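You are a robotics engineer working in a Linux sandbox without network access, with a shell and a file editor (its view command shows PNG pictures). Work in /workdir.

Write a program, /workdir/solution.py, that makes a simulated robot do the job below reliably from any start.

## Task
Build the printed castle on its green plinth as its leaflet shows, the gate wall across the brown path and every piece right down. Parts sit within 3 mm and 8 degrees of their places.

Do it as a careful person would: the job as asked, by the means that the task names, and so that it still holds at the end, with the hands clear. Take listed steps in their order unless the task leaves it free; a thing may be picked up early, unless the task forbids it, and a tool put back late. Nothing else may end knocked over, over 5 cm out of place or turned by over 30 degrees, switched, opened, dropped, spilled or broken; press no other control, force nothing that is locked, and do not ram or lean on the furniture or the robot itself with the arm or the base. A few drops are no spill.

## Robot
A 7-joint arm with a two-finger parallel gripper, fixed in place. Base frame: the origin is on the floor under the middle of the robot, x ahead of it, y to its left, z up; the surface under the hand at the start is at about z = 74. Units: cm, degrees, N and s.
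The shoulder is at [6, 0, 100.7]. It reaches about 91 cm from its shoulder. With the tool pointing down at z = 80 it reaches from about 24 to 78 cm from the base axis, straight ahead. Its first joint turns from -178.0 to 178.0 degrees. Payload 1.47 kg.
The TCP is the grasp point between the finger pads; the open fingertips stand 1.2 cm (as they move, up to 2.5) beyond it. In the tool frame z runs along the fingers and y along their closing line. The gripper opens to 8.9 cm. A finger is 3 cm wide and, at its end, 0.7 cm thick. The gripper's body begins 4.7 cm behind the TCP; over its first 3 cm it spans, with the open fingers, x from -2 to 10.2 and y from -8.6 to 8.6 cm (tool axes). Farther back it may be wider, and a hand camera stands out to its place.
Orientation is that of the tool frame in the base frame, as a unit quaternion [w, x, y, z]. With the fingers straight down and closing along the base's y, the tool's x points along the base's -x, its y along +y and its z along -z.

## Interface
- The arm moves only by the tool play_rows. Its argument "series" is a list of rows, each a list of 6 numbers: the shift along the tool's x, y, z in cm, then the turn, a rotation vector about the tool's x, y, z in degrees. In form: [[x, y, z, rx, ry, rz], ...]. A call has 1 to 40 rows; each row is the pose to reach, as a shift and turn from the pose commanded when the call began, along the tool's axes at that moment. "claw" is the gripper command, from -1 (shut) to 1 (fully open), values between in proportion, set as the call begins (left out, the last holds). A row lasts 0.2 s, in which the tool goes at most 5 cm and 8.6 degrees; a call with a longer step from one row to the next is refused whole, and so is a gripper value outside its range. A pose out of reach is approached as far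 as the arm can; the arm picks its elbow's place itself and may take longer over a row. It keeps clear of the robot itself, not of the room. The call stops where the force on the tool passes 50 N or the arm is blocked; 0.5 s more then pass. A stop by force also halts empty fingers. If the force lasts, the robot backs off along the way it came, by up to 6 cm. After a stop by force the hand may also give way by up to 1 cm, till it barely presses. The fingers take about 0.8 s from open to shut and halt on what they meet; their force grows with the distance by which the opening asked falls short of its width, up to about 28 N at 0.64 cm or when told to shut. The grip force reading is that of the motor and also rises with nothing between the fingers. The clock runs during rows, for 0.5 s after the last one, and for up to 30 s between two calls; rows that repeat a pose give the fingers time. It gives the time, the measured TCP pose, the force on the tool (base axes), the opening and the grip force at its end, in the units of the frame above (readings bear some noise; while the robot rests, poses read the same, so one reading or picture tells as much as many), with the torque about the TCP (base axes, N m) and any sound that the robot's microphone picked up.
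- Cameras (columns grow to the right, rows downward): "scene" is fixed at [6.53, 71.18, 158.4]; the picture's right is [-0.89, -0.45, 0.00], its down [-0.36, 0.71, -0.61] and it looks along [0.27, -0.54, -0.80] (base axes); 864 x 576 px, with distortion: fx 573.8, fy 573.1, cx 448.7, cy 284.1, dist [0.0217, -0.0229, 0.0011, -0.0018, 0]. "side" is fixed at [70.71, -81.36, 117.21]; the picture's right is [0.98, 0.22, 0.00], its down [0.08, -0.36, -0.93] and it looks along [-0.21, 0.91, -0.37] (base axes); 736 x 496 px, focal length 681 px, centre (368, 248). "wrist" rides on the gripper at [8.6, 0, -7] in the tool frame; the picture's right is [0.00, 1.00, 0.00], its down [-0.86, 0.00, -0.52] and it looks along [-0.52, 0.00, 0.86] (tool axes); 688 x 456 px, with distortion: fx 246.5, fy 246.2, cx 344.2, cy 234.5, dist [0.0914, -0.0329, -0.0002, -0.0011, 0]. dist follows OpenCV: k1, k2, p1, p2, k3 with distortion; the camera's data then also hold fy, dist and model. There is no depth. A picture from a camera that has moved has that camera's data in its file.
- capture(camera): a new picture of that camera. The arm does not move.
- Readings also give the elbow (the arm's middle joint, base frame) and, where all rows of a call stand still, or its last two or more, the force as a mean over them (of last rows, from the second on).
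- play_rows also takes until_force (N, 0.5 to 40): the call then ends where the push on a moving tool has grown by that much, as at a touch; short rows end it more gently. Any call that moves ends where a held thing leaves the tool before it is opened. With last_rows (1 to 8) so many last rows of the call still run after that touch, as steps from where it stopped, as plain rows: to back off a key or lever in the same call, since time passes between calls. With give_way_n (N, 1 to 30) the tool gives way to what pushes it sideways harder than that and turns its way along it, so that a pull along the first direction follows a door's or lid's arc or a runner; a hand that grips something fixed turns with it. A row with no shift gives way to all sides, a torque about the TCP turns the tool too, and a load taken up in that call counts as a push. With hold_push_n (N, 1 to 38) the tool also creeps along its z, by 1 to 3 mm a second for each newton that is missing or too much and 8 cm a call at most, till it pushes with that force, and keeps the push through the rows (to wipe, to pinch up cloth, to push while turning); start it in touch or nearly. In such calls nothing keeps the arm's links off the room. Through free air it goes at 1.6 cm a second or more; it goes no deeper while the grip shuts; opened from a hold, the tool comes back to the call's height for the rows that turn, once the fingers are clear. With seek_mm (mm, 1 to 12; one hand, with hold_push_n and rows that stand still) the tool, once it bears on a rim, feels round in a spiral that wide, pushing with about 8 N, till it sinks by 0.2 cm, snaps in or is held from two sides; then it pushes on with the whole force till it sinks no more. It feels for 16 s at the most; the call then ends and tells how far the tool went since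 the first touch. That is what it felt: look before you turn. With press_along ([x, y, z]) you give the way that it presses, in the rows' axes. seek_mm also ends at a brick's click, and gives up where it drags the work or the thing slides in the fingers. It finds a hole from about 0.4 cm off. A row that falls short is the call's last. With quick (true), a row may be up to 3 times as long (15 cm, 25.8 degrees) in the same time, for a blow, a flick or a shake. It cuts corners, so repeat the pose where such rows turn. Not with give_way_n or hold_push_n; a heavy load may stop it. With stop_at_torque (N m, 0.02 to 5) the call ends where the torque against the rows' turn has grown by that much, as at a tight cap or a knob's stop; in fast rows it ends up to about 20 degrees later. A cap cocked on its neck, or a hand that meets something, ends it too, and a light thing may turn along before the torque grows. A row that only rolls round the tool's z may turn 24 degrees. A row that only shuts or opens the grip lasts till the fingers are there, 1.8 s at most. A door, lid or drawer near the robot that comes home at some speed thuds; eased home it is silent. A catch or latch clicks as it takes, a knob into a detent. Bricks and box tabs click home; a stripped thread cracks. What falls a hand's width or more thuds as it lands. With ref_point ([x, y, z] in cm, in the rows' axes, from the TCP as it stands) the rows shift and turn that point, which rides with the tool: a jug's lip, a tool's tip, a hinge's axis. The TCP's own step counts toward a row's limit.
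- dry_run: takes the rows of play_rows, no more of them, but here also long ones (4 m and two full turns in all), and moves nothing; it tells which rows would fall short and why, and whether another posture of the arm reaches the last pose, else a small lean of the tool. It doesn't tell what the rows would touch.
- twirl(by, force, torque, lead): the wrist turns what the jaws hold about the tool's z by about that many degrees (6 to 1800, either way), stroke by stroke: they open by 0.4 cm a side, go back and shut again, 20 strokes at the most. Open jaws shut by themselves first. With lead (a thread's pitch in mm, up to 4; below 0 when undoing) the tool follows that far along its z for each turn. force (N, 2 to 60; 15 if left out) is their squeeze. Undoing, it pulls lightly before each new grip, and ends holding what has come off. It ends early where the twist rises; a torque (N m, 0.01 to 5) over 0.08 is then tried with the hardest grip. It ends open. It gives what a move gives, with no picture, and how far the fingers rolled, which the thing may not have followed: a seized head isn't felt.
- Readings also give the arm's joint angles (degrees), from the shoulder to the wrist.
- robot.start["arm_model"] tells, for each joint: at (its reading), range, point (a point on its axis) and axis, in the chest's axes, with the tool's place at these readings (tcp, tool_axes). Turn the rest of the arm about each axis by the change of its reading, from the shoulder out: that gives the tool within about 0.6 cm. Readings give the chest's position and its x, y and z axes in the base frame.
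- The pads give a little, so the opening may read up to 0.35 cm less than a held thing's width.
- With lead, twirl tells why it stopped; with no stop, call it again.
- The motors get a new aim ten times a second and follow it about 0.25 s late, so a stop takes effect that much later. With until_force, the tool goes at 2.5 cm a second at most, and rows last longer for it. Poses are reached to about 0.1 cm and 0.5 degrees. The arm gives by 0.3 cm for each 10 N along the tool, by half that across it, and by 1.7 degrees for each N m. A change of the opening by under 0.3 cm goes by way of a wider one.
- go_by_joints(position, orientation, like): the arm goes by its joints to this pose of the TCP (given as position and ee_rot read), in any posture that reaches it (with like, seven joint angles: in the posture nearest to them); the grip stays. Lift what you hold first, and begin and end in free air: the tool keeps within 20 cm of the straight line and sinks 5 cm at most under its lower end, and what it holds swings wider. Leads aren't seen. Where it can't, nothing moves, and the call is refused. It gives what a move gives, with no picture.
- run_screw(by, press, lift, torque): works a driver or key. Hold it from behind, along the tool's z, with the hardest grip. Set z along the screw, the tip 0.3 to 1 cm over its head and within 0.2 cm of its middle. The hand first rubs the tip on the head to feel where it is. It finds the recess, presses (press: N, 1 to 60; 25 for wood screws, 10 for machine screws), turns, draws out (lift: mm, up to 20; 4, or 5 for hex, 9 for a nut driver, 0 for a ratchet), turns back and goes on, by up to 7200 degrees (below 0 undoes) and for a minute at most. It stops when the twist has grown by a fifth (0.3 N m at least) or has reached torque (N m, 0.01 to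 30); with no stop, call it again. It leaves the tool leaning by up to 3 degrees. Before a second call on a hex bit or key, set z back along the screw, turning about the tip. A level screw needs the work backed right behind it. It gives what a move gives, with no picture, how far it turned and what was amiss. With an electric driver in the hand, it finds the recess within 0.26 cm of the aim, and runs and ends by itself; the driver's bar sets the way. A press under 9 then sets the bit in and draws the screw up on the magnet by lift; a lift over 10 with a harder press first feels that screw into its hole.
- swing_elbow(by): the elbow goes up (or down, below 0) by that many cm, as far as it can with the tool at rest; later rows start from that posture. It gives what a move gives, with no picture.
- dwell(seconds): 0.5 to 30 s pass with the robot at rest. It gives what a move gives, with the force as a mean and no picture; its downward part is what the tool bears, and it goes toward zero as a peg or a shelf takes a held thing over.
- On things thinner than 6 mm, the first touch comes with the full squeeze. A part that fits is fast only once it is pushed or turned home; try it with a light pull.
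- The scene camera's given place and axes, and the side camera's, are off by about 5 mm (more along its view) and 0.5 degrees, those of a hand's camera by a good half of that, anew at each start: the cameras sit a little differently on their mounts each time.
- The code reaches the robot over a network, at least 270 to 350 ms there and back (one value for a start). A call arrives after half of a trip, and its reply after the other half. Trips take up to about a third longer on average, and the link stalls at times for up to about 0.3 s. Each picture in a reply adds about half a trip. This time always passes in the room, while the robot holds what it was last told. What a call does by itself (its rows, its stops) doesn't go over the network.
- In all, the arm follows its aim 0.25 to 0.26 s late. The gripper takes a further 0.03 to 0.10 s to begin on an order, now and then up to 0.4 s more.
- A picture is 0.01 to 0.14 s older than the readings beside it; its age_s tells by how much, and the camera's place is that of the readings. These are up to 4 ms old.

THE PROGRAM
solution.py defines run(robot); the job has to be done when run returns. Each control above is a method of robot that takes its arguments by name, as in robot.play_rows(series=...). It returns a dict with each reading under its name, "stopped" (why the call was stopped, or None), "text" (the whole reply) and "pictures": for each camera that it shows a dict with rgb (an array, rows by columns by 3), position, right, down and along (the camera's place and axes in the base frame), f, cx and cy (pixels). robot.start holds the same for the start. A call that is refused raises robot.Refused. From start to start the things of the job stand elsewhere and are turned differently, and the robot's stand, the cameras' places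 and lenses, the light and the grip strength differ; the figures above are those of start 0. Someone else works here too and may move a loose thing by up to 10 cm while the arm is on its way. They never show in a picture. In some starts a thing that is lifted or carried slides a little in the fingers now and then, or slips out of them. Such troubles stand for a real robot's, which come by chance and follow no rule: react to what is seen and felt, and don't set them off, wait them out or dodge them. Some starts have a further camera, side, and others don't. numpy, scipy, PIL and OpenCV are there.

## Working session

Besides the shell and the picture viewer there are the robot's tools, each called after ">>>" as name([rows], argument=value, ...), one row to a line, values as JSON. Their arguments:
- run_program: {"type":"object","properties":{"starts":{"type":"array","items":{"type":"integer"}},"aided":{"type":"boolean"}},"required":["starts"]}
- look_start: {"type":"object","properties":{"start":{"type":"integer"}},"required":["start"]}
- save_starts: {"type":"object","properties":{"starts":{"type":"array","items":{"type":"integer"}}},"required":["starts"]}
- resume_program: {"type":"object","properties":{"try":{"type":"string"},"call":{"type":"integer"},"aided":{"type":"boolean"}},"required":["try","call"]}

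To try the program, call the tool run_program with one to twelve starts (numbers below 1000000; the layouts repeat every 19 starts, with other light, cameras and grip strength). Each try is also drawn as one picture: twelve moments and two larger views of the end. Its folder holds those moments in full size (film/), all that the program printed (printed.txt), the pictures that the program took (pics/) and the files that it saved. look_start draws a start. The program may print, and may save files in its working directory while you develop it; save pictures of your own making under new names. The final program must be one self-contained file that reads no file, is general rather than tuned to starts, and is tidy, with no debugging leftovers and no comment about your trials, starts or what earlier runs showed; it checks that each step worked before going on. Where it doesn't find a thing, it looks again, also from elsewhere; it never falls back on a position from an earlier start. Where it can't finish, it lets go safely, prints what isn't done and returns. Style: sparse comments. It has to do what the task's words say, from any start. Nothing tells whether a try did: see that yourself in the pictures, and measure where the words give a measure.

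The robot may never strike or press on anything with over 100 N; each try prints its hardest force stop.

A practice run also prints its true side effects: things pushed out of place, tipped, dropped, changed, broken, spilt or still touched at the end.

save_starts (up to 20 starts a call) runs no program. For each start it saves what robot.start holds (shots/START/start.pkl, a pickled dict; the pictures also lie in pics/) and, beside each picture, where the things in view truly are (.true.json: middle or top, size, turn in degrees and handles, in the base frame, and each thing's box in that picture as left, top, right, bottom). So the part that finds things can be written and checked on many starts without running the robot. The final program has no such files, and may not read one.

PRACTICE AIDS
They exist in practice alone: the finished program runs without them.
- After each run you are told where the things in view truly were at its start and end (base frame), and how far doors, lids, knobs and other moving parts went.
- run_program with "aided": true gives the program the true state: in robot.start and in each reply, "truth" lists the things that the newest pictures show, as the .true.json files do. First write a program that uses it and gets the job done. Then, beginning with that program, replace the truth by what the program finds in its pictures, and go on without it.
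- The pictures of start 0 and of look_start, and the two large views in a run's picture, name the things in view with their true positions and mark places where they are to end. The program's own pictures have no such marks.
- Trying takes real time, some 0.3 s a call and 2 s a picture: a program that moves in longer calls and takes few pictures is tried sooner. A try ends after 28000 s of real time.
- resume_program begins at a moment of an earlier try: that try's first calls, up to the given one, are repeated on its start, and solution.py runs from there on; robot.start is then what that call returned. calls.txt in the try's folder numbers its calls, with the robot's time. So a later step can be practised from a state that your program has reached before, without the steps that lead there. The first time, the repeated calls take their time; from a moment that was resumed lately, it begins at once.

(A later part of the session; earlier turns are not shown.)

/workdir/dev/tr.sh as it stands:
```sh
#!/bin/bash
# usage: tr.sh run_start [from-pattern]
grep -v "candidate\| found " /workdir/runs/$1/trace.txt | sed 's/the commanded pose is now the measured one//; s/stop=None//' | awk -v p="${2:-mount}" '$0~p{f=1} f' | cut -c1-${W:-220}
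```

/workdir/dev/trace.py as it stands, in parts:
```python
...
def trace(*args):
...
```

```bash
cd /workdir; cat > dev/sum.sh <<'E'
#!/bin/bash
# usage: sum.sh run [starts...] -> notable events per start
r=$1; shift
for d in $(if [ $# -gt 0 ]; then for s in "$@"; do echo /workdir/runs/${r}_start$s; done; else ls -d /workdir/runs/${r}_start*; fi); do echo "== $(basename $d)"; awk '/ dump /{t=$3} /dump/{on=1} on&&/TROUBLE|SLID|NOTE| found /&&!/dev drop/{$1=t; print}' $d/trace.txt | sed 's/\(\.[0-9]\)[0-9]/\1/g; s/TROUBLE /!/; s/NOTE //' | cut -c1-${W:-140} | awk '{k=$0; sub(/^ *[0-9]+ /,"",k); if(k!=p) print; p=k}'; done
E
dev/sum.sh 012 0 1 2 5 8
```

```text
== 012_start0
0108 !the tower wasn't where it had been
0116 found tower <63.4 30.8 74.0 yaw -142.2 tilt 0.0> 0.0
0137 !slip tower <63.5 29.9 83.9 yaw -135.1 tilt 0.4>
0159 found tower <63.6 29.9 74.0 yaw 45.1 tilt 0.0> 0.0
0237 !slip tower <48.5 39.3 85.8 yaw 1.7 tilt 0.2>
0253 found tower <48.4 40.5 74.0 yaw 89.3 tilt 0.0> 0.0
0273 !slip tower <44.1 25.1 87.1 yaw 62.1 tilt 14.4>
0298 found tower <43.1 24.3 76.1 yaw 134.9 tilt 90.0> 0.0
0318 move tower <43.1 24.3 76.1 yaw 134.9 tilt 90.0> 0 2.4 [134.9 -34.0] [-20.0 56.0] <52.2 56.0 74.0 yaw -1.4 tilt 0.0>
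0318 !the fingers didn't get round the tower
0363 move tower <43.2 24.3 76.1 yaw 135.1 tilt 90.0> 0 2.2 [-44.8 46.0] [160.0 -44.0] <52.2 56.0 74.0 yaw -1.4 tilt 0.0>
0470 !slip wall <69.7 18.6 87.3 yaw 29.5 tilt 23.1>
0491 found wall <73.6 13.8 74.7 yaw 74.0 tilt 90.0> -0.3
0512 move wall <73.6 13.8 74.7 yaw 74.0 tilt 90.0> 1 11.1 [74.0 38.0] [260.0 -52.0] <43.3 48.0 79.8 yaw -10.0 tilt 90.0>
0512 held wall 0.7 [-0.2, 0.0, 0.3] [-0.1, -0.7, 0.3] SLID
0579 move wall <43.3 48.0 79.8 yaw -10.0 tilt 90.0> 0 4.4 [-10.0 -26.0] [80.0 64.0] <48.0 53.9 74.0 yaw 80.0 tilt 0.0>
0786 !slip battlement <56.5 25.3 87.1 yaw 10.4 tilt 21.7>
0812 found battlement <60.2 48.5 77.0 yaw -40.3 tilt 78.6> 0.0
0834 !the battlement can't be gripped
== 012_start1
0139 !slip tower <59.3 12.6 85.8 yaw 2.3 tilt 0.1>
0161 found tower <59.3 14.1 76.1 yaw 90.1 tilt 90.0> 0.0
0182 move tower <59.3 14.1 76.1 yaw 90.1 tilt 90.0> 0 2.2 [-89.9 38.0] [120.0 -45.0] <49.8 39.6 74.2 yaw -60.0 tilt 7.0>
0224 found tower <49.8 39.6 74.0 yaw -149.6 tilt 0.0> 0.0
0276 !slip tower <36.6 39.8 83.9 yaw -26.9 tilt 0.3>
0292 found tower <36.6 40.0 74.0 yaw 152.6 tilt 0.0> 0.0
0311 held tower 0.7 [0.0, 0.0, -0.1] [-0.0, -0.3, -0.1] SLID
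0348 move tower <80.0 35.5 74.0 yaw -29.1 tilt 0.0> 0 1.2 [15.9 30.0] [25.0 30.0] <39.6 39.2 74.0 yaw -20.0 tilt 0.0>
0377 held tower 0.7 [0.0, 0.0, -0.1] [0.0, -0.2, -0.0] SLID
0412 !slip wall <62.9 -5.0 87.3 yaw -137.7 tilt 24.1>
0439 found wall <61.6 -4.2 76.2 yaw -154.2 tilt 90.0> -0.3
0459 !the wall can't be gripped
== 012_start2
0167 !slip tower <38.6 21.1 86.7 yaw 26.2 tilt 6.7>
0189 found tower <38.5 24.4 76.2 yaw 47.2 tilt 90.0> 0.0
0209 move tower <38.5 24.4 76.2 yaw 47.2 tilt 90.0> 0 2.9 [137.2 -42.0] [120.0 41.0] <25.1 36.6 74.2 yaw 71.1 tilt 7.0>
0209 !the fingers didn't get round the tower
0246 move tower <38.6 24.4 76.2 yaw 47.1 tilt 90.0> 0 3.0 [-42.8 46.0] [20.0 -37.0] <25.3 37.2 74.2 yaw 151.1 tilt 7.0>
0274 found tower <25.1 37.3 74.0 yaw 60.5 tilt 0.0> 0.0
0462 !slip tower <28.8 42.4 84.6 yaw 28.6 tilt 0.1>
0481 found tower <28.8 42.4 74.0 yaw -152.5 tilt 0.0> 0.0
0501 !slip tower <38.6 35.4 85.7 yaw -148.1 tilt 0.5>
0530 found tower <32.1 40.2 74.0 yaw -153.5 tilt 0.0> 0.0
0549 !slip tower <52.8 8.8 85.9 yaw -133.7 tilt 0.1>
0578 found tower <55.5 3.1 76.2 yaw 10.0 tilt 90.0> 0.0
0578 found wall <63.9 -0.8 74.0 yaw 160.9 tilt 0.0> -0.2
0601 move tower <55.5 3.1 76.2 yaw 10.0 tilt 90.0> 1 11.7 [9.9 -10.0] [0.0 -10.0] <21.0 39.2 76.2 yaw -0.0 tilt 90.0>
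0601 !slip tower <26.0 37.6 89.1 yaw 8.3 tilt 110.9>
0639 found tower <19.6 37.0 76.1 yaw 4.7 tilt 90.0> 0.0
0661 move tower <19.6 37.0 76.1 yaw 4.7 tilt 90.0> 0 2.1 [4.7 -42.0] [140.0 48.0] <24.9 39.2 74.0 yaw 124.8 tilt 0.0>
0661 !the fingers didn't get round the tower
0725 move tower <19.5 37.0 76.1 yaw 4.6 tilt 90.0> 0 2.2 [184.5 38.0] [0.0 -45.0] <25.3 39.2 74.2 yaw 164.7 tilt 7.0>
0754 found tower <25.2 39.3 74.0 yaw 74.7 tilt 0.0> 0.0
0915 held tower 0.7 [0.0, -0.0, -0.1] [-0.0, -0.4, -0.0] SLID
1077 move keep <86.3 -0.2 74.0 yaw 47.1 tilt 0.0> 0 1.6 [47.1 40.0] [40.0 40.0] <56.4 -7.0 74.0 yaw 40.0 tilt 0.0>
1077 !slip keep <56.5 -7.1 87.3 yaw 40.4 tilt 0.2>
1099 found keep <56.6 -7.0 74.0 yaw 40.7 tilt 0.0> 0.0
1218 !slip battlement <33.8 22.9 88.4 yaw 4.8 tilt 17.6>
1242 found battlement <34.9 17.0 76.3 yaw 60.2 tilt 180.0> 0.0
1265 move battlement <34.9 17.0 76.3 yaw 60.2 tilt 180.0> 0 9.9 [180.2 -42.0] [100.0 62.0] <56.5 -6.0 76.4 yaw 18.0 tilt 76.0>
1308 found battlement <57.5 -8.2 74.0 yaw 104.7 tilt 0.0> 0.0
1364 !slip battlement <39.8 28.0 87.5 yaw -10.5 tilt 0.1>
1388 found battlement <40.9 26.9 74.0 yaw 119.2 tilt 0.0> 0.0
1510 !slip turret <33.0 46.7 85.3 yaw 49.0 tilt 0.3>
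1531 found turret <33.0 46.7 74.0 yaw -48.3 tilt 0.0> 0.0
1589 held turret 0.9 [-0.1, 0.0, 0.2] [-0.9, -0.0, -0.0] SLID
1630 move storey <86.9 18.3 74.0 yaw 27.5 tilt 0.0> 0 2.0 [27.5 50.0] [60.0 50.0] <56.4 -7.0 74.0 yaw 60.0 tilt 0.0>
1692 move roof <88.4 -9.5 74.0 yaw 11.9 tilt 0.0> 0 1.6 [11.9 40.0] [40.0 40.0] <56.4 -7.0 74.0 yaw 40.0 tilt 0.0>
1722 !the fingers didn't get round the roof
1763 !slip roof <52.4 19.7 92.8 yaw 45.9 tilt 0.2>
1786 gone storey <52.4 19.5 82.2 yaw 136.0 tilt 0.0>
1786 found roof <52.4 19.4 86.0 yaw 46.0 tilt 0.0> 0.0
1786 found storey <52.4 19.5 82.2 yaw -44.0 tilt 0.0> 0.0
== 012_start5
0111 !slip tower <62.1 -8.6 85.4 yaw -1.8 tilt 24.0>
0136 found tower <63.7 -11.4 76.2 yaw -71.0 tilt 90.0> 0.0
0157 move tower <63.7 -11.4 76.2 yaw -71.0 tilt 90.0> 0 3.5 [-71.0 -26.0] [40.0 57.0] <41.3 -36.7 74.2 yaw 18.2 tilt 7.0>
0157 held tower 0.6 [-0.2, -0.0, 0.0] [-0.9, -7.7, 0.5] SLID
0190 found tower <41.5 -36.7 74.0 yaw 14.5 tilt 0.0> 0.0
0210 held tower 0.8 [-0.0, -0.0, 0.3] [0.1, 0.0, 0.2] SLID
0288 held tower 0.8 [-0.0, 0.0, 0.3] [-0.0, -0.0, -0.0] SLID
0320 !slip tower <45.6 41.0 84.0 yaw 2.2 tilt 0.5>
0335 found tower <45.6 41.1 74.0 yaw 92.3 tilt 0.0> 0.0
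0422 !slip wall <45.3 -26.8 85.8 yaw 175.8 tilt 16.3>
0442 found wall <43.4 -28.8 74.7 yaw 170.1 tilt 90.0> -0.2
0462 move wall <43.4 -28.8 74.7 yaw 170.1 tilt 90.0> 1 11.0 [170.1 -34.0] [40.0 56.0] <40.0 -26.0 79.8 yaw 130.0 tilt 90.0>
0529 move wall <40.0 -26.0 79.8 yaw 130.0 tilt 90.0> 0 2.4 [-50.0 -42.0] [40.0 48.0] <41.7 -28.0 74.0 yaw -140.0 tilt 0.0>
0696 held keep 0.8 [-0.0, -0.0, 0.3] [-0.0, -0.0, 0.1] SLID
0759 !slip battlement <59.2 26.1 86.9 yaw 45.8 tilt 7.2>
0780 found battlement <57.6 26.4 74.0 yaw -3.6 tilt 0.0> 0.0
0876 move battlement <80.5 29.2 74.0 yaw 21.5 tilt 0.0> 0 1.2 [-8.4 30.0] [10.0 30.0] <48.0 26.6 74.0 yaw 40.0 tilt 0.0>
0876 !the arm stopped on its way (fell short)
0884 move battlement <80.5 29.2 74.0 yaw 21.5 tilt 0.0> 0 1.6 [156.5 -40.0] [135.0 -40.0] <48.0 26.6 74.0 yaw 0.0 tilt 0.0>
0884 !the arm stopped on its way (fell short)
0894 move battlement <80.5 29.2 74.0 yaw 21.5 tilt 0.0> 0 1.2 [-8.4 30.0] [10.0 30.0] <48.0 26.6 74.0 yaw 40.0 tilt 0.0>
0894 !the arm stopped on its way (fell short)
0897 move battlement <80.5 29.2 74.0 yaw 21.5 tilt 0.0> 0 1.6 [156.5 -40.0] [135.0 -40.0] <48.0 26.6 74.0 yaw 0.0 tilt 0.0>
0897 !the arm stopped on its way (fell short)
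0900 move battlement <80.5 29.2 74.0 yaw 21.5 tilt 0.0> 0 1.2 [-8.4 30.0] [10.0 30.0] <48.0 26.6 74.0 yaw 40.0 tilt 0.0>
0900 !the arm stopped on its way (fell short)
0903 move battlement <80.5 29.2 74.0 yaw 21.5 tilt 0.0> 0 1.6 [156.5 -40.0] [135.0 -40.0] <48.0 26.6 74.0 yaw 0.0 tilt 0.0>
0903 !the arm stopped on its way (fell short)
== 012_start8
0109 !slip tower <40.4 45.5 85.0 yaw -27.6 tilt 9.8>
0131 found tower <41.4 48.3 77.7 yaw 16.6 tilt 103.8> 0.0
0152 move tower <41.4 48.3 77.7 yaw 16.6 tilt 103.8> 1 8.4 [16.5 6.1] [-60.0 19.9] <73.3 6.8 76.1 yaw -60.0 tilt 90.0>
0213 move tower <73.3 6.8 76.1 yaw -60.0 tilt 90.0> 0 6.0 [-60.0 -10.0] [80.0 66.0] <75.1 2.5 74.5 yaw 80.0 tilt 14.0>
0244 found tower <75.1 1.8 74.0 yaw -10.5 tilt 0.0> 0.0
0396 !slip tower <44.5 40.1 85.5 yaw 45.6 tilt 20.7>
0424 found tower <45.0 40.6 75.6 yaw 139.2 tilt 0.0> 0.0
0444 move tower <45.0 40.6 75.6 yaw 139.2 tilt 0.0> 0 0.0 [-10.8 -2.0] [0.0 -2.0] <50.1 1.4 74.0 yaw 150.0 tilt 0.0>
0570 !slip tower <34.4 33.3 85.7 yaw 46.4 tilt 0.1>
0596 found tower <34.0 34.3 75.6 yaw -32.2 tilt 0.0> 0.0
0616 move tower <34.0 34.3 75.6 yaw -32.2 tilt 0.0> 0 0.0 [-2.2 -2.0] [0.0 -2.0] <75.3 3.5 74.0 yaw -30.0 tilt 0.0>
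0752 !slip wall <52.6 32.0 87.1 yaw 141.5 tilt 15.4>
0773 found wall <52.7 22.0 74.6 yaw 72.8 tilt 71.7> -0.3
0791 move wall <52.7 22.0 74.6 yaw 72.8 tilt 71.7> 1 14.4 [72.7 47.4] [200.0 -44.0] <24.0 75.2 79.8 yaw -70.0 tilt 90.0>
0848 move wall <24.0 75.2 79.8 yaw -70.0 tilt 90.0> 0 2.2 [-70.0 -50.0] [60.0 40.0] <16.5 74.9 74.0 yaw 60.0 tilt 0.0>
0927 !slip wall <49.8 25.3 87.1 yaw 56.9 tilt 20.3>
0949 found wall <54.0 23.8 74.7 yaw -123.9 tilt 90.0> -0.3
0949 found roof <52.1 13.9 74.0 yaw 115.8 tilt 0.0> 0.0
0972 !the wall can't be gripped
```

```bash
cd /workdir; W=125 dev/sum.sh 012 9 10 11 | grep -v SLID
```

```text
== 012_start9
0117 !slip tower <59.8 31.4 84.0 yaw 37.8 tilt 0.2>
0139 found tower <71.7 33.5 76.1 yaw 92.6 tilt 90.0> 0.0
0160 move tower <71.7 33.5 76.1 yaw 92.6 tilt 90.0> 1 8.4 [92.5 22.0] [40.0 22.0] <11.4 57.6 76.1 yaw 40.0 tilt 90.0>
0223 move tower <11.4 57.6 76.1 yaw 40.0 tilt 90.0> 0 2.8 [40.0 -26.0] [-20.0 57.0] <13.9 60.3 74.2 yaw -52.9 tilt 7.0>
0223 !the fingers didn't get round the tower
0259 move tower <11.6 57.5 76.1 yaw 41.1 tilt 90.0> 0 5.0 [41.1 -18.0] [-20.0 65.0] <13.9 60.3 74.2 yaw -52.9 tilt 7.0>
0309 !slip tower <57.2 30.9 85.1 yaw 42.8 tilt 12.8>
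0337 found tower <55.7 32.1 77.8 yaw 142.4 tilt 90.0> 0.0
0337 found storey <72.7 6.8 74.0 yaw 11.1 tilt 0.0> 0.0
0358 move tower <55.7 32.1 77.8 yaw 142.4 tilt 90.0> 0 3.1 [142.3 -42.0] [40.0 48.0] <52.2 7.7 74.0 yaw 32.0 tilt 0.0>
0543 !slip wall <59.6 20.9 85.9 yaw 119.2 tilt 0.2>
0563 found wall <60.7 21.2 75.0 yaw 126.1 tilt 10.3> -0.2
0581 move wall <60.7 21.2 75.0 yaw 126.1 tilt 10.3> 0 0.0 [-53.8 -1.8] [0.0 8.4] <60.6 14.0 74.0 yaw 180.0 tilt 0.0>
0739 !the gate wall can't be lined up with its seat
0764 !slip wall <47.8 19.0 85.9 yaw 134.8 tilt 0.3>
0769 found wall <41.9 15.2 74.6 yaw 134.9 tilt 68.9> 0.2
0788 move wall <41.9 15.2 74.6 yaw 134.9 tilt 68.9> 2 21.6 [-45.1 -10.7] [0.0 -10.0] <54.3 0.9 74.7 yaw 180.0 tilt 90.0>
0847 move wall <54.3 0.9 74.7 yaw 180.0 tilt 90.0> 1 11.0 [0.0 -34.0] [80.0 56.0] <56.8 3.0 79.8 yaw 170.0 tilt 90.0>
0902 move wall <56.8 3.0 79.8 yaw 170.0 tilt 90.0> 0 2.2 [170.0 -50.0] [60.0 40.0] <54.3 3.5 74.0 yaw 60.0 tilt 0.0>
0957 !slip wall <52.9 8.3 85.8 yaw 38.4 tilt 0.2>
0979 found wall <52.9 8.4 74.0 yaw 38.7 tilt 0.0> 0.4
1000 !the gate wall can't be lined up with its seat
1062 found wall <54.4 3.2 74.0 yaw 135.2 tilt 0.0> 0.4
1229 move keep <88.3 14.1 74.0 yaw 66.0 tilt 0.0> 0 2.0 [-23.9 50.0] [70.0 50.0] <54.3 3.5 74.0 yaw 160.0 tilt 0.0>
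1229 !slip keep <80.4 12.0 86.6 yaw 76.9 tilt 5.4>
1249 found keep <74.8 19.4 76.6 yaw 101.7 tilt 90.0> 0.0
1249 found storey <71.9 6.2 74.0 yaw 12.1 tilt 0.0> 0.0
1273 move keep <74.8 19.4 76.6 yaw 101.7 tilt 90.0> 0 4.2 [11.7 22.0] [40.0 -48.0] <55.2 4.3 74.8 yaw 130.0 tilt 20.0>
1310 found keep <55.7 4.7 74.0 yaw 130.1 tilt 0.0> 0.0
1364 !slip battlement <47.7 41.0 87.1 yaw 6.0 tilt 24.5>
1387 found battlement <50.3 46.3 74.0 yaw -76.3 tilt 0.0> 0.0
1541 !slip turret <51.2 34.1 88.1 yaw -21.8 tilt 0.1>
1566 found turret <51.1 34.1 75.7 yaw -17.8 tilt 0.0> 0.0
1587 !the turret can't be gripped
== 012_start10
0110 !the tower wasn't where it had been
0119 found tower <41.9 15.5 74.0 yaw -1.1 tilt 0.0> 0.0
0273 !slip tower <50.3 23.0 85.2 yaw 22.6 tilt 12.9>
0297 found tower <49.8 24.8 75.6 yaw -159.6 tilt 0.0> 0.0
0317 move tower <49.8 24.8 75.6 yaw -159.6 tilt 0.0> 0 0.0 [80.3 -2.0] [0.0 -2.0] <12.3 51.8 74.0 yaw 120.0 tilt 0.0>
0404 !slip tower <49.1 39.9 85.8 yaw 45.0 tilt 0.2>
0425 found tower <49.1 39.8 75.6 yaw -45.0 tilt 0.0> 0.0
0504 !slip wall <54.0 34.5 86.9 yaw 134.5 tilt 6.8>
0527 found wall <53.6 39.5 76.4 yaw 108.2 tilt 103.3> -0.3
0547 move wall <53.6 39.5 76.4 yaw 108.2 tilt 103.3> 2 18.0 [106.6 -1.8] [0.0 -2.0] <27.0 48.1 75.3 yaw -0.0 tilt 90.0>
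0601 move wall <27.0 48.1 75.3 yaw -0.0 tilt 90.0> 1 9.7 [0.0 37.8] [0.0 -45.0] <27.0 48.1 79.8 yaw -90.0 tilt 90.0>
0630 found wall <21.2 48.0 74.7 yaw -0.9 tilt 90.0> -0.3
0654 move wall <21.2 48.0 74.7 yaw -0.9 tilt 90.0> 1 11.0 [-0.9 -34.0] [160.0 56.0] <26.1 43.0 79.8 yaw -110.0 tilt 90.0>
0717 move wall <26.1 43.0 79.8 yaw -110.0 tilt 90.0> 0 2.2 [70.0 -42.0] [160.0 48.0] <27.0 45.5 74.0 yaw -20.0 tilt 0.0>
0717 !slip wall <27.7 43.0 92.3 yaw -40.8 tilt 55.9>
0740 found wall <25.9 39.5 74.7 yaw -74.5 tilt 90.0> -0.3
0740 found battlement <29.4 31.5 74.0 yaw 45.9 tilt 0.0> 0.0
0886 move wall <25.9 39.5 74.7 yaw -74.5 tilt 90.0> 1 11.4 [105.5 -34.0] [-20.0 56.0] <32.4 40.9 79.8 yaw 70.0 tilt 90.0>
0943 move wall <32.4 40.9 79.8 yaw 70.0 tilt 90.0> 0 2.2 [70.0 -42.0] [-20.0 48.0] <33.3 43.4 74.0 yaw -20.0 tilt 0.0>
1088 !slip wall <54.6 6.3 85.4 yaw 100.5 tilt 0.4>
1108 found wall <54.9 6.4 74.0 yaw -80.0 tilt 0.0> 0.5
1165 move keep <85.8 18.7 74.0 yaw 53.3 tilt 0.0> 0 1.6 [53.3 40.0] [-40.0 40.0] <56.4 3.5 74.0 yaw -40.0 tilt 0.0>
1195 !slip keep <50.9 21.5 87.4 yaw 19.8 tilt 21.0>
1217 gone gate wall <43.8 24.0 75.6 yaw -45.1 tilt 0.0>
1217 gone wall <54.4 24.0 75.6 yaw -135.1 tilt 0.0>
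1217 gone wall <43.9 34.6 75.6 yaw -135.1 tilt 0.0>
1217 gone wall <54.5 34.6 75.6 yaw -45.1 tilt 0.0>
1217 gone tower <38.6 29.3 75.6 yaw 44.9 tilt 0.0>
1217 gone tower <49.2 39.9 75.6 yaw -45.1 tilt 0.0>
1217 gone tower <59.8 29.3 75.6 yaw 44.9 tilt 0.0>
1217 found wall <58.4 20.2 75.8 yaw -12.6 tilt 95.4> -0.3
1217 found wall <41.6 38.1 76.2 yaw -136.0 tilt 108.2> -0.3
1217 found keep <48.8 29.1 79.6 yaw 38.0 tilt 103.4> 0.0
1217 found tower <49.2 46.8 76.1 yaw 72.3 tilt 90.0> 0.0
1217 found tower <75.7 23.9 74.0 yaw 11.9 tilt 0.0> 0.0
1217 found tower <34.3 32.0 76.2 yaw 126.0 tilt 90.0> 0.0
1217 found wall <41.7 37.9 75.6 yaw -137.3 tilt 100.7> -0.3
1217 found wall <55.9 35.2 75.6 yaw -32.5 tilt 0.0> -0.3
1217 found turret <57.0 50.1 74.0 yaw -56.4 tilt 0.0> 0.0
1217 found battlement <28.7 31.3 74.0 yaw 9.6 tilt 0.0> 0.0
1217 found wall <89.1 36.2 74.0 yaw 44.4 tilt 0.0> -0.0
1522 move keep <48.8 29.1 79.6 yaw 38.0 tilt 103.4> 0 3.6 [37.9 -34.0] [100.0 59.3] <56.5 0.7 74.4 yaw 100.0 tilt 10.0>
1602 move wall <55.9 35.2 75.6 yaw -32.5 tilt 0.0> 0 0.2 [-32.5 -10.0] [0.0 -10.0] <24.9 45.5 74.0 yaw 0.0 tilt 0.0>
1649 move tower <34.3 32.0 76.2 yaw 126.0 tilt 90.0> 0 5.8 [126.0 -18.0] [-20.0 65.0] <11.8 51.9 74.2 yaw 7.0 tilt 7.0>
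1649 !slip tower <34.0 31.9 90.2 yaw -150.8 tilt 83.2>
1670 found tower <45.0 59.5 76.1 yaw -94.9 tilt 90.0> 0.0
1688 move tower <49.2 46.8 76.1 yaw 72.3 tilt 90.0> 1 9.0 [72.2 6.0] [20.0 6.0] <8.6 50.4 76.1 yaw 20.0 tilt 90.0>
1748 move tower <8.6 50.4 76.1 yaw 20.0 tilt 90.0> 0 2.9 [200.0 38.0] [120.0 -45.0] <12.0 52.2 74.2 yaw -75.1 tilt 7.0>
1798 move tower <45.0 59.5 76.1 yaw -94.9 tilt 90.0> 0 4.4 [85.1 38.0] [200.0 -52.0] <33.3 72.8 74.0 yaw 35.0 tilt 0.0>
1839 move wall <58.4 20.2 75.8 yaw -12.6 tilt 95.4> 1 11.5 [-13.4 -42.0] [-80.0 56.7] <67.3 16.5 79.8 yaw 10.0 tilt 90.0>
1896 move wall <67.3 16.5 79.8 yaw 10.0 tilt 90.0> 0 6.9 [190.0 -26.0] [-80.0 64.0] <64.8 16.1 74.0 yaw 100.0 tilt 0.0>
1953 move wall <41.7 37.9 75.6 yaw -137.3 tilt 100.7> 1 13.4 [42.7 46.5] [0.0 -44.0] <39.6 42.9 79.8 yaw -90.0 tilt 90.0>
1953 !the fingers didn't get hold of the wall
1972 gone tower <49.2 18.6 75.6 yaw 44.9 tilt 0.0>
1972 found wall <40.1 39.0 74.7 yaw -138.8 tilt 90.0> -0.3
1972 found tower <49.4 18.4 75.6 yaw -45.9 tilt 0.0> 0.0
== 012_start11
0117 !slip tower <57.6 30.3 85.2 yaw 47.7 tilt 14.4>
0141 found tower <54.2 28.8 75.6 yaw -147.8 tilt 0.0> 0.0
0163 move tower <54.2 28.8 75.6 yaw -147.8 tilt 0.0> 0 0.0 [-27.8 -2.0] [0.0 -2.0] <14.4 58.1 74.0 yaw -120.0 tilt 0.0>
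0259 !slip tower <33.7 43.9 87.4 yaw 28.6 tilt 22.3>
0281 found tower <32.4 38.0 76.2 yaw -17.5 tilt 90.0> 0.0
0301 move tower <32.4 38.0 76.2 yaw -17.5 tilt 90.0> 0 2.8 [-17.4 -26.0] [160.0 57.0] <33.7 39.0 74.2 yaw -176.3 tilt 7.0>
0341 found tower <33.6 39.1 74.0 yaw 2.7 tilt 0.0> 0.0
0399 !slip tower <12.4 40.7 84.0 yaw 41.2 tilt 0.1>
0417 found turret <1.0 55.1 74.0 yaw 176.0 tilt 0.0> 0.0
0417 !the tower isn't to be seen
```

```bash
cd /workdir; for s in 0 2; do grep -B4 "didn't get round" runs/012_start$s/trace.txt | cut -c1-210 | grep -v " look "; done; W=200 dev/tr.sh 012_start5 "dump 0876" | head -14
```

```text
 482 play 3 [40.14, 27.37, 77.44] [0.02, 0.1, 0.14] {'until_force': 5} t=339.1 F=[-0.2, 0.6, 0.7] op=6.13 g=0 q=[22, 22, 32, 129, -60, 55, -37] stop=None 
 484 confirm tower 0.41 [-0.34, -0.5, 0.0] -4.69
 486 play 3 [40.12, 27.4, 83.8] [-0.01, 0.09, -0.0] {} t=341.1 F=[0.2, -0.3, 0.2] op=6.13 g=0 q=[19, 12, 35, 130, -50, 58, -46] stop=None 
 486 TROUBLE the fingers didn't get round the tower
 355 play 3 [36.73, 26.21, 77.56] [0.12, 0.27, 0.01] {'until_force': 5} t=225.2 F=[0.4, 1.1, 0.4] op=6.16 g=0 q=[51, 18, 8, 134, -58, 55, -33] stop=None 
 357 confirm tower 0.37 [0.2, 0.24, 0.0] 3.14
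 358 play 3 [36.8, 26.44, 83.59] [0.04, -0.18, 0.05] {} t=227.3 F=[0.1, -0.2, 0.0] op=6.16 g=0 q=[50, 9, 10, 135, -51, 60, -41] stop=None 
 358 TROUBLE the fingers didn't get round the tower
--
1041 play 3 [24.21, 37.42, 77.46] [0.05, 0.0, -0.06] {'until_force': 5} t=698.3 F=[0.2, 0.5, 0.3] op=6.19 g=0 q=[85, 39, -41, 110, 49, 85, 13] stop=None 
1044 confirm tower 0.40 [-0.1, -0.12, 0.0] 0.88
1046 play 3 [24.22, 37.37, 83.54] [0.02, 0.07, 0.12] {} t=700.4 F=[0.0, -0.2, 0.2] op=6.19 g=0 q=[88, 32, -46, 110, 44, 90, 18] stop=None 
1046 TROUBLE the fingers didn't get round the tower
--
2556 play 3 [56.44, -6.87, 76.43] [0.06, 0.06, 0.12] {'until_force': 5} t=1734.5 F=[-0.2, 0.3, 0.2] op=7.41 g=0 q=[-141, -38, 131, 117, 42, 45, 14] stop=None 
2557 confirm roof 0.48 [-0.07, -0.02, 0.0] -0.19
2559 play 3 [56.44, -6.91, 83.69] [0.06, 0.04, -0.01] {} t=1736.5 F=[-0.5, 0.3, -0.8] op=7.41 g=0 q=[-135, -30, 122, 116, 33, 52, 20] stop=None 
2559 TROUBLE the fingers didn't get round the roof
1370 dump 0876
1372 NOTE move battlement <80.56 29.27 74.00 yaw 21.5 tilt 0.0> 0 1.20 [-8.45 30.00] [10.00 30.00] <48.00 26.60 74.00 yaw 40.0 tilt 0.0>
1375 play 3 [57.47, 12.94, 90.09] [-0.04, -0.02, 0.12] {} t=881.2 F=[-0.7, -0.7, -0.6] op=6.63 g=0 q=[136, -22, -116, 116, -30, 50, 38]  
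1377 play 10 [80.07, 29.34, 86.91] [-0.89, -0.52, -0.06] {'claw': 0.6234498308906429} t=883.8 F=[0.0, 0.1, -0.2] op=7.25 g=0 q=[175, -84, -90, 56, -111, 78, 61]  ['out of reach, approached as far as t
1378 play 4 [80.07, 29.34, 81.45] [-0.66, -0.78, 4.63] {} t=884.9 F=[-0.1, -0.5, -0.2] op=7.25 g=0 q=[175, -85, -90, 56, -111, 78, 61]  ['out of reach, approached as far as the arm can: row 1 (row 1: 
1378 TROUBLE the arm stopped on its way (fell short)
1378 dump 0884
1380 NOTE move battlement <80.56 29.27 74.00 yaw 21.5 tilt 0.0> 0 1.60 [156.55 -40.00] [135.00 -40.00] <48.00 26.60 74.00 yaw 0.0 tilt 0.0>
1383 play 3 [79.41, 28.56, 86.94] [-0.02, 0.0, -0.05] {} t=888.6 F=[0.1, -0.7, -0.5] op=7.25 g=0 q=[175, -84, -90, 55, -111, 78, 60]  
1388 play 28 [76.57, 28.12, 86.91] [-5.75, -2.16, 0.7] {'claw': 0.6234498308906429} t=894.2 F=[0.8, 0.4, -0.7] op=7.25 g=0 q=[176, -79, -89, 60, -101, 101, -77]  ['out of reach, approached as far as t
1388 TROUBLE the arm stopped on its way (fell short)
1388 dump 0894
1390 NOTE move battlement <80.56 29.27 74.00 yaw 21.5 tilt 0.0> 0 1.20 [-8.45 30.00] [10.00 30.00] <48.00 26.60 74.00 yaw 40.0 tilt 0.0>
1392 play 3 [69.13, 25.24, 87.85] [1.52, 0.54, -0.29] {} t=897.4 F=[-0.2, 0.8, 0.4] op=7.25 g=0 q=[175, -79, -89, 60, -100, 101, -76]  ['out of reach, approached as far as the arm can: row 1 (row 1: j
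```

```bash
cd /workdir && ls -la . dev dev/src && wc -l dev/src/*.py && cat dev/mk.sh dev/trace.py dev/drop.py dev/sum.sh dev/tr.sh dev/ed.py
```

```text
.:
total 132
drwxr-xr-x  9 agent agent  4096 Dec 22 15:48 .
drwxr-xr-x 22 root  root   4096 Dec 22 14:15 ..
drwxr-xr-x  2 agent agent  4096 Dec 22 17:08 __pycache__
drwxr-xr-x  4 agent agent  4096 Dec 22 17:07 dev
drwxr-xr-x  2 agent agent  4096 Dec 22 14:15 pics
drwxr-xr-x 52 agent agent  4096 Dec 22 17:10 runs
drwxr-xr-x 21 agent agent  4096 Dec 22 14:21 shots
-rw-r--r--  1 agent agent 94331 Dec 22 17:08 solution.py
drwxr-xr-x  3 agent agent  4096 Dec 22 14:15 start0
drwxr-xr-x  2 agent agent  4096 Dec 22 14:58 v

dev:
total 152
drwxr-xr-x 4 agent agent  4096 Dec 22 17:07 .
drwxr-xr-x 9 agent agent  4096 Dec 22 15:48 ..
-rw-r--r-- 1 agent agent  3959 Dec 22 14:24 base0.py
-rw-r--r-- 1 agent agent 22222 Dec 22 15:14 cal.pkl
-rw-r--r-- 1 agent agent  3756 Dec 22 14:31 dims.py
-rw-r--r-- 1 agent agent  1085 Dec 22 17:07 drop.py
-rw-r--r-- 1 agent agent  1153 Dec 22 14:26 e1.py
-rw-r--r-- 1 agent agent  1809 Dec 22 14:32 e2.py
-rw-r--r-- 1 agent agent  1412 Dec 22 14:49 e3.py
-rw-r--r-- 1 agent agent  1561 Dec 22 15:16 e4.py
-rw-r--r-- 1 agent agent  1013 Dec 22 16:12 e5.py
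-rw-r--r-- 1 agent agent   319 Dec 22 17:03 ed.py
-rw-r--r-- 1 agent agent  3912 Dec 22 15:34 found0.pkl
-rw-r--r-- 1 agent agent  3912 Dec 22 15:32 found1.pkl
-rw-r--r-- 1 agent agent  3912 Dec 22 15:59 found2.pkl
-rw-r--r-- 1 agent agent  3912 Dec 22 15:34 found3.pkl
-rw-r--r-- 1 agent agent  3912 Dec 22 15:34 found4.pkl
-rw-r--r-- 1 agent agent  3912 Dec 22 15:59 found5.pkl
-rw-r--r-- 1 agent agent  3912 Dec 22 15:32 found6.pkl
-rw-r--r-- 1 agent agent  3912 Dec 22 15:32 found7.pkl
-rw-r--r-- 1 agent agent  3912 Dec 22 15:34 found8.pkl
-rw-r--r-- 1 agent agent  3912 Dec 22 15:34 found9.pkl
-rw-r--r-- 1 agent agent  6498 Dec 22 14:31 geo.py
-rw-r--r-- 1 agent agent  4270 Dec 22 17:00 lib.py
-rwxr-xr-x 1 agent agent   132 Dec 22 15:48 mk.sh
drwxr-xr-x 2 agent agent  4096 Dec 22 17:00 src
drwxr-xr-x 2 agent agent  4096 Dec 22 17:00 src_v11
-rwxr-xr-x 1 agent agent   495 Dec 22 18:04 sum.sh
-rwxr-xr-x 1 agent agent   237 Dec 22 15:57 tr.sh
-rw-r--r-- 1 agent agent  2509 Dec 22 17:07 trace.py
-rw-r--r-- 1 agent agent   698 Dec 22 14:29 view.py

dev/src:
total 120
drwxr-xr-x 2 agent agent  4096 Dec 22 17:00 .
drwxr-xr-x 4 agent agent  4096 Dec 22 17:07 ..
-rw-r--r-- 1 agent agent  2835 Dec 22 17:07 a_head.py
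-rw-r--r-- 1 agent agent  9403 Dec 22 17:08 b_parts.py
-rw-r--r-- 1 agent agent 13371 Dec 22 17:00 c_vision.py
-rw-r--r-- 1 agent agent 12522 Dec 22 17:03 d_search.py
-rw-r--r-- 1 agent agent  5551 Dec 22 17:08 d_tumbled.py
-rw-r--r-- 1 agent agent  5707 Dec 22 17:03 e_arm.py
-rw-r--r-- 1 agent agent 13759 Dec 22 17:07 f_plan.py
-rw-r--r-- 1 agent agent 13012 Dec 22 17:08 g_scene.py
-rw-r--r-- 1 agent agent 14577 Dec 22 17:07 h_build.py
  113 dev/src/a_head.py
  219 dev/src/b_parts.py
  265 dev/src/c_vision.py
  254 dev/src/d_search.py
  112 dev/src/d_tumbled.py
  135 dev/src/e_arm.py
  302 dev/src/f_plan.py
  274 dev/src/g_scene.py
  290 dev/src/h_build.py
 1964 total
#!/bin/bash
cd /workdir
cat dev/src/[a-y]_*.py dev/trace.py $1 > solution.py
python3 -m py_compile solution.py && wc -l solution.py
import pickle as _pickle, time as _time
_T0 = _time.time()
def _fmt(a):
    if isinstance(a, dict) and "ee_rot" in a:
        extra = [l for l in a["text"].split("\n") if not l.startswith(("time", "position", "ee_rot", "contact_force", "torque", "opening", "gripper_force", "joint", "elbow", "chest"))]
        return "t=%.1f F=%s op=%.2f g=%.0f q=%s stop=%s %s" % (a["time"], a["contact_force"], a["opening"], a["gripper_force"], np.round(a["joint angles"]).astype(int).tolist(), a["stopped"], extra or "")
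    if isinstance(a, Pose):
        return "<%.2f %.2f %.2f yaw %.1f tilt %.1f>" % (*a.t, a.yaw, a.tilt)
    if isinstance(a, np.ndarray):
        return str(np.round(a.astype(float), 2).tolist())
    if isinstance(a, (float, np.floating)):
        return "%.2f" % a
    if isinstance(a, (list, tuple)):
        return "[" + " ".join(_fmt(x) for x in a) + "]"
    return str(a)
_LOG = []
def trace(*args):
    if args[0] == "pickle":
        _pickle.dump(args[2], open(args[1] + ".pkl", "wb"))
        return
    with open("trace.txt", "a") as f:
        print("%4.0f" % (_time.time() - _T0), *[_fmt(a) for a in args], file=f)



_STATE = None
_KN = {k.name: k for k in (PLINTH, TOWER, WALL, KEEP, BATTLEMENT, TURRET, STOREY, ROOF, FLAG, LEAFLET)}
def _enc(p):
    return p and (p.kind.name, p.pose.R.tolist(), p.pose.t.tolist(), float(p.door))
def _dec(e):
    return e and Part(_KN[e[0]], Pose(np.array(e[1]), e[2]), e[3])
def dump(b):
    state = dict(time=b.arm.reply["time"], mount=(b.mount.R.tolist(), b.mount.t.tolist()), plinth=_enc(b.plinth), fixed=[_enc(p) for p in b.fixed],
                 loose=[_enc(p) for p in b.loose], slots=[_enc(s.part) for s in b.slots], spots=b.spots.round(1).tolist(),
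                 doubts=[np.array(d).tolist() for d in b.doubts], clutter=b.planner.clutter.round(1).tolist(), start={k: b.robot.start[k] for k in ("arm_model", "chest axes", "chest position")})
    _pickle.dump(state, open("state_%04d.pkl" % state["time"], "wb"))
    trace("dump", "%04d" % state["time"])
def restore(b):
    s = _STATE
    if s:
        b.mount = Pose(np.array(s["mount"][0]), s["mount"][1]); b.plinth = _dec(s["plinth"]); b.fixed = [_dec(e) for e in s["fixed"]]
        b.loose = [_dec(e) for e in s["loose"]]; b.spots = np.array(s["spots"]); b.planner.clutter = np.array(s["clutter"]).reshape(-1, 3)
        for slot, e in zip(b.slots, s["slots"]): slot.part = _dec(e)
        b.doubts = [np.array(d) for d in s.get('doubts', [])]
        b.planner.tall = skins(b.fixed)


_P = 0.4
_move = Arm.move
def _dropping(self, *goals, step=4.5, **options):
    if not hasattr(self, "rng"):
        self.rng = np.random.default_rng(int(abs(sum(self.robot.start["joint angles"])) * 1000) + _SEED); self.calm = 0
    if self.holding and step == CARRY_STEP and len(goals) > 3:
        self.calm -= 1
        if self.calm < 0 and self.rng.random() < _P:
            self.calm = 2
            poses = [self.pose]
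            for goal in goals:
                poses += self.line(poses[-1], goal, step)
            k = self.rng.integers(min(8, len(poses) - 1), len(poses))
            self.play(poses[1:k + 1])
            if self.rng.random() < 0.6:
                turn = rot(along(self.rng.uniform(0, 360), self.rng.uniform(5, 25)))
                _move(self, Pose(turn @ self.pose.R, self.pose.t + UP))
            self.holding = 0.0
            self.play([self.pose] * 5, min(self.opening + 3, 8.87))
            trace("NOTE dev drop", k, len(poses))
            raise Slip("dev")
    return _move(self, *goals, step=step, **options)
Arm.move = _dropping
_SEED = 0
#!/bin/bash
# usage: sum.sh run [starts...] -> notable events per start
r=$1; shift
for d in $(if [ $# -gt 0 ]; then for s in "$@"; do echo /workdir/runs/${r}_start$s; done; else ls -d /workdir/runs/${r}_start*; fi); do echo "== $(basename $d)"; awk '/ dump /{t=$3} /dump/{on=1} on&&/TROUBLE|SLID|NOTE| found /&&!/dev drop/{$1=t; print}' $d/trace.txt | sed 's/\(\.[0-9]\)[0-9]/\1/g; s/TROUBLE /!/; s/NOTE //' | cut -c1-${W:-140} | awk '{k=$0; sub(/^ *[0-9]+ /,"",k); if(k!=p) print; p=k}'; done
#!/bin/bash
# usage: tr.sh run_start [from-pattern]
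grep -v "candidate\| found " /workdir/runs/$1/trace.txt | sed 's/the commanded pose is now the measured one//; s/stop=None//' | awk -v p="${2:-mount}" '$0~p{f=1} f' | cut -c1-${W:-220}
def sub(f, a, b, n=1):
    p='/workdir/dev/src/'+f; s=open(p).read(); assert s.count(a)>=1, (f,a); open(p,'w').write(s.replace(a,b) if n==0 else s.replace(a,b,n))
def between(f, a, b, new):
    p='/workdir/dev/src/'+f; s=open(p).read(); i=s.index(a); j=s.index(b,i) if b else len(s); open(p,'w').write(s[:i]+new+s[j:])
```

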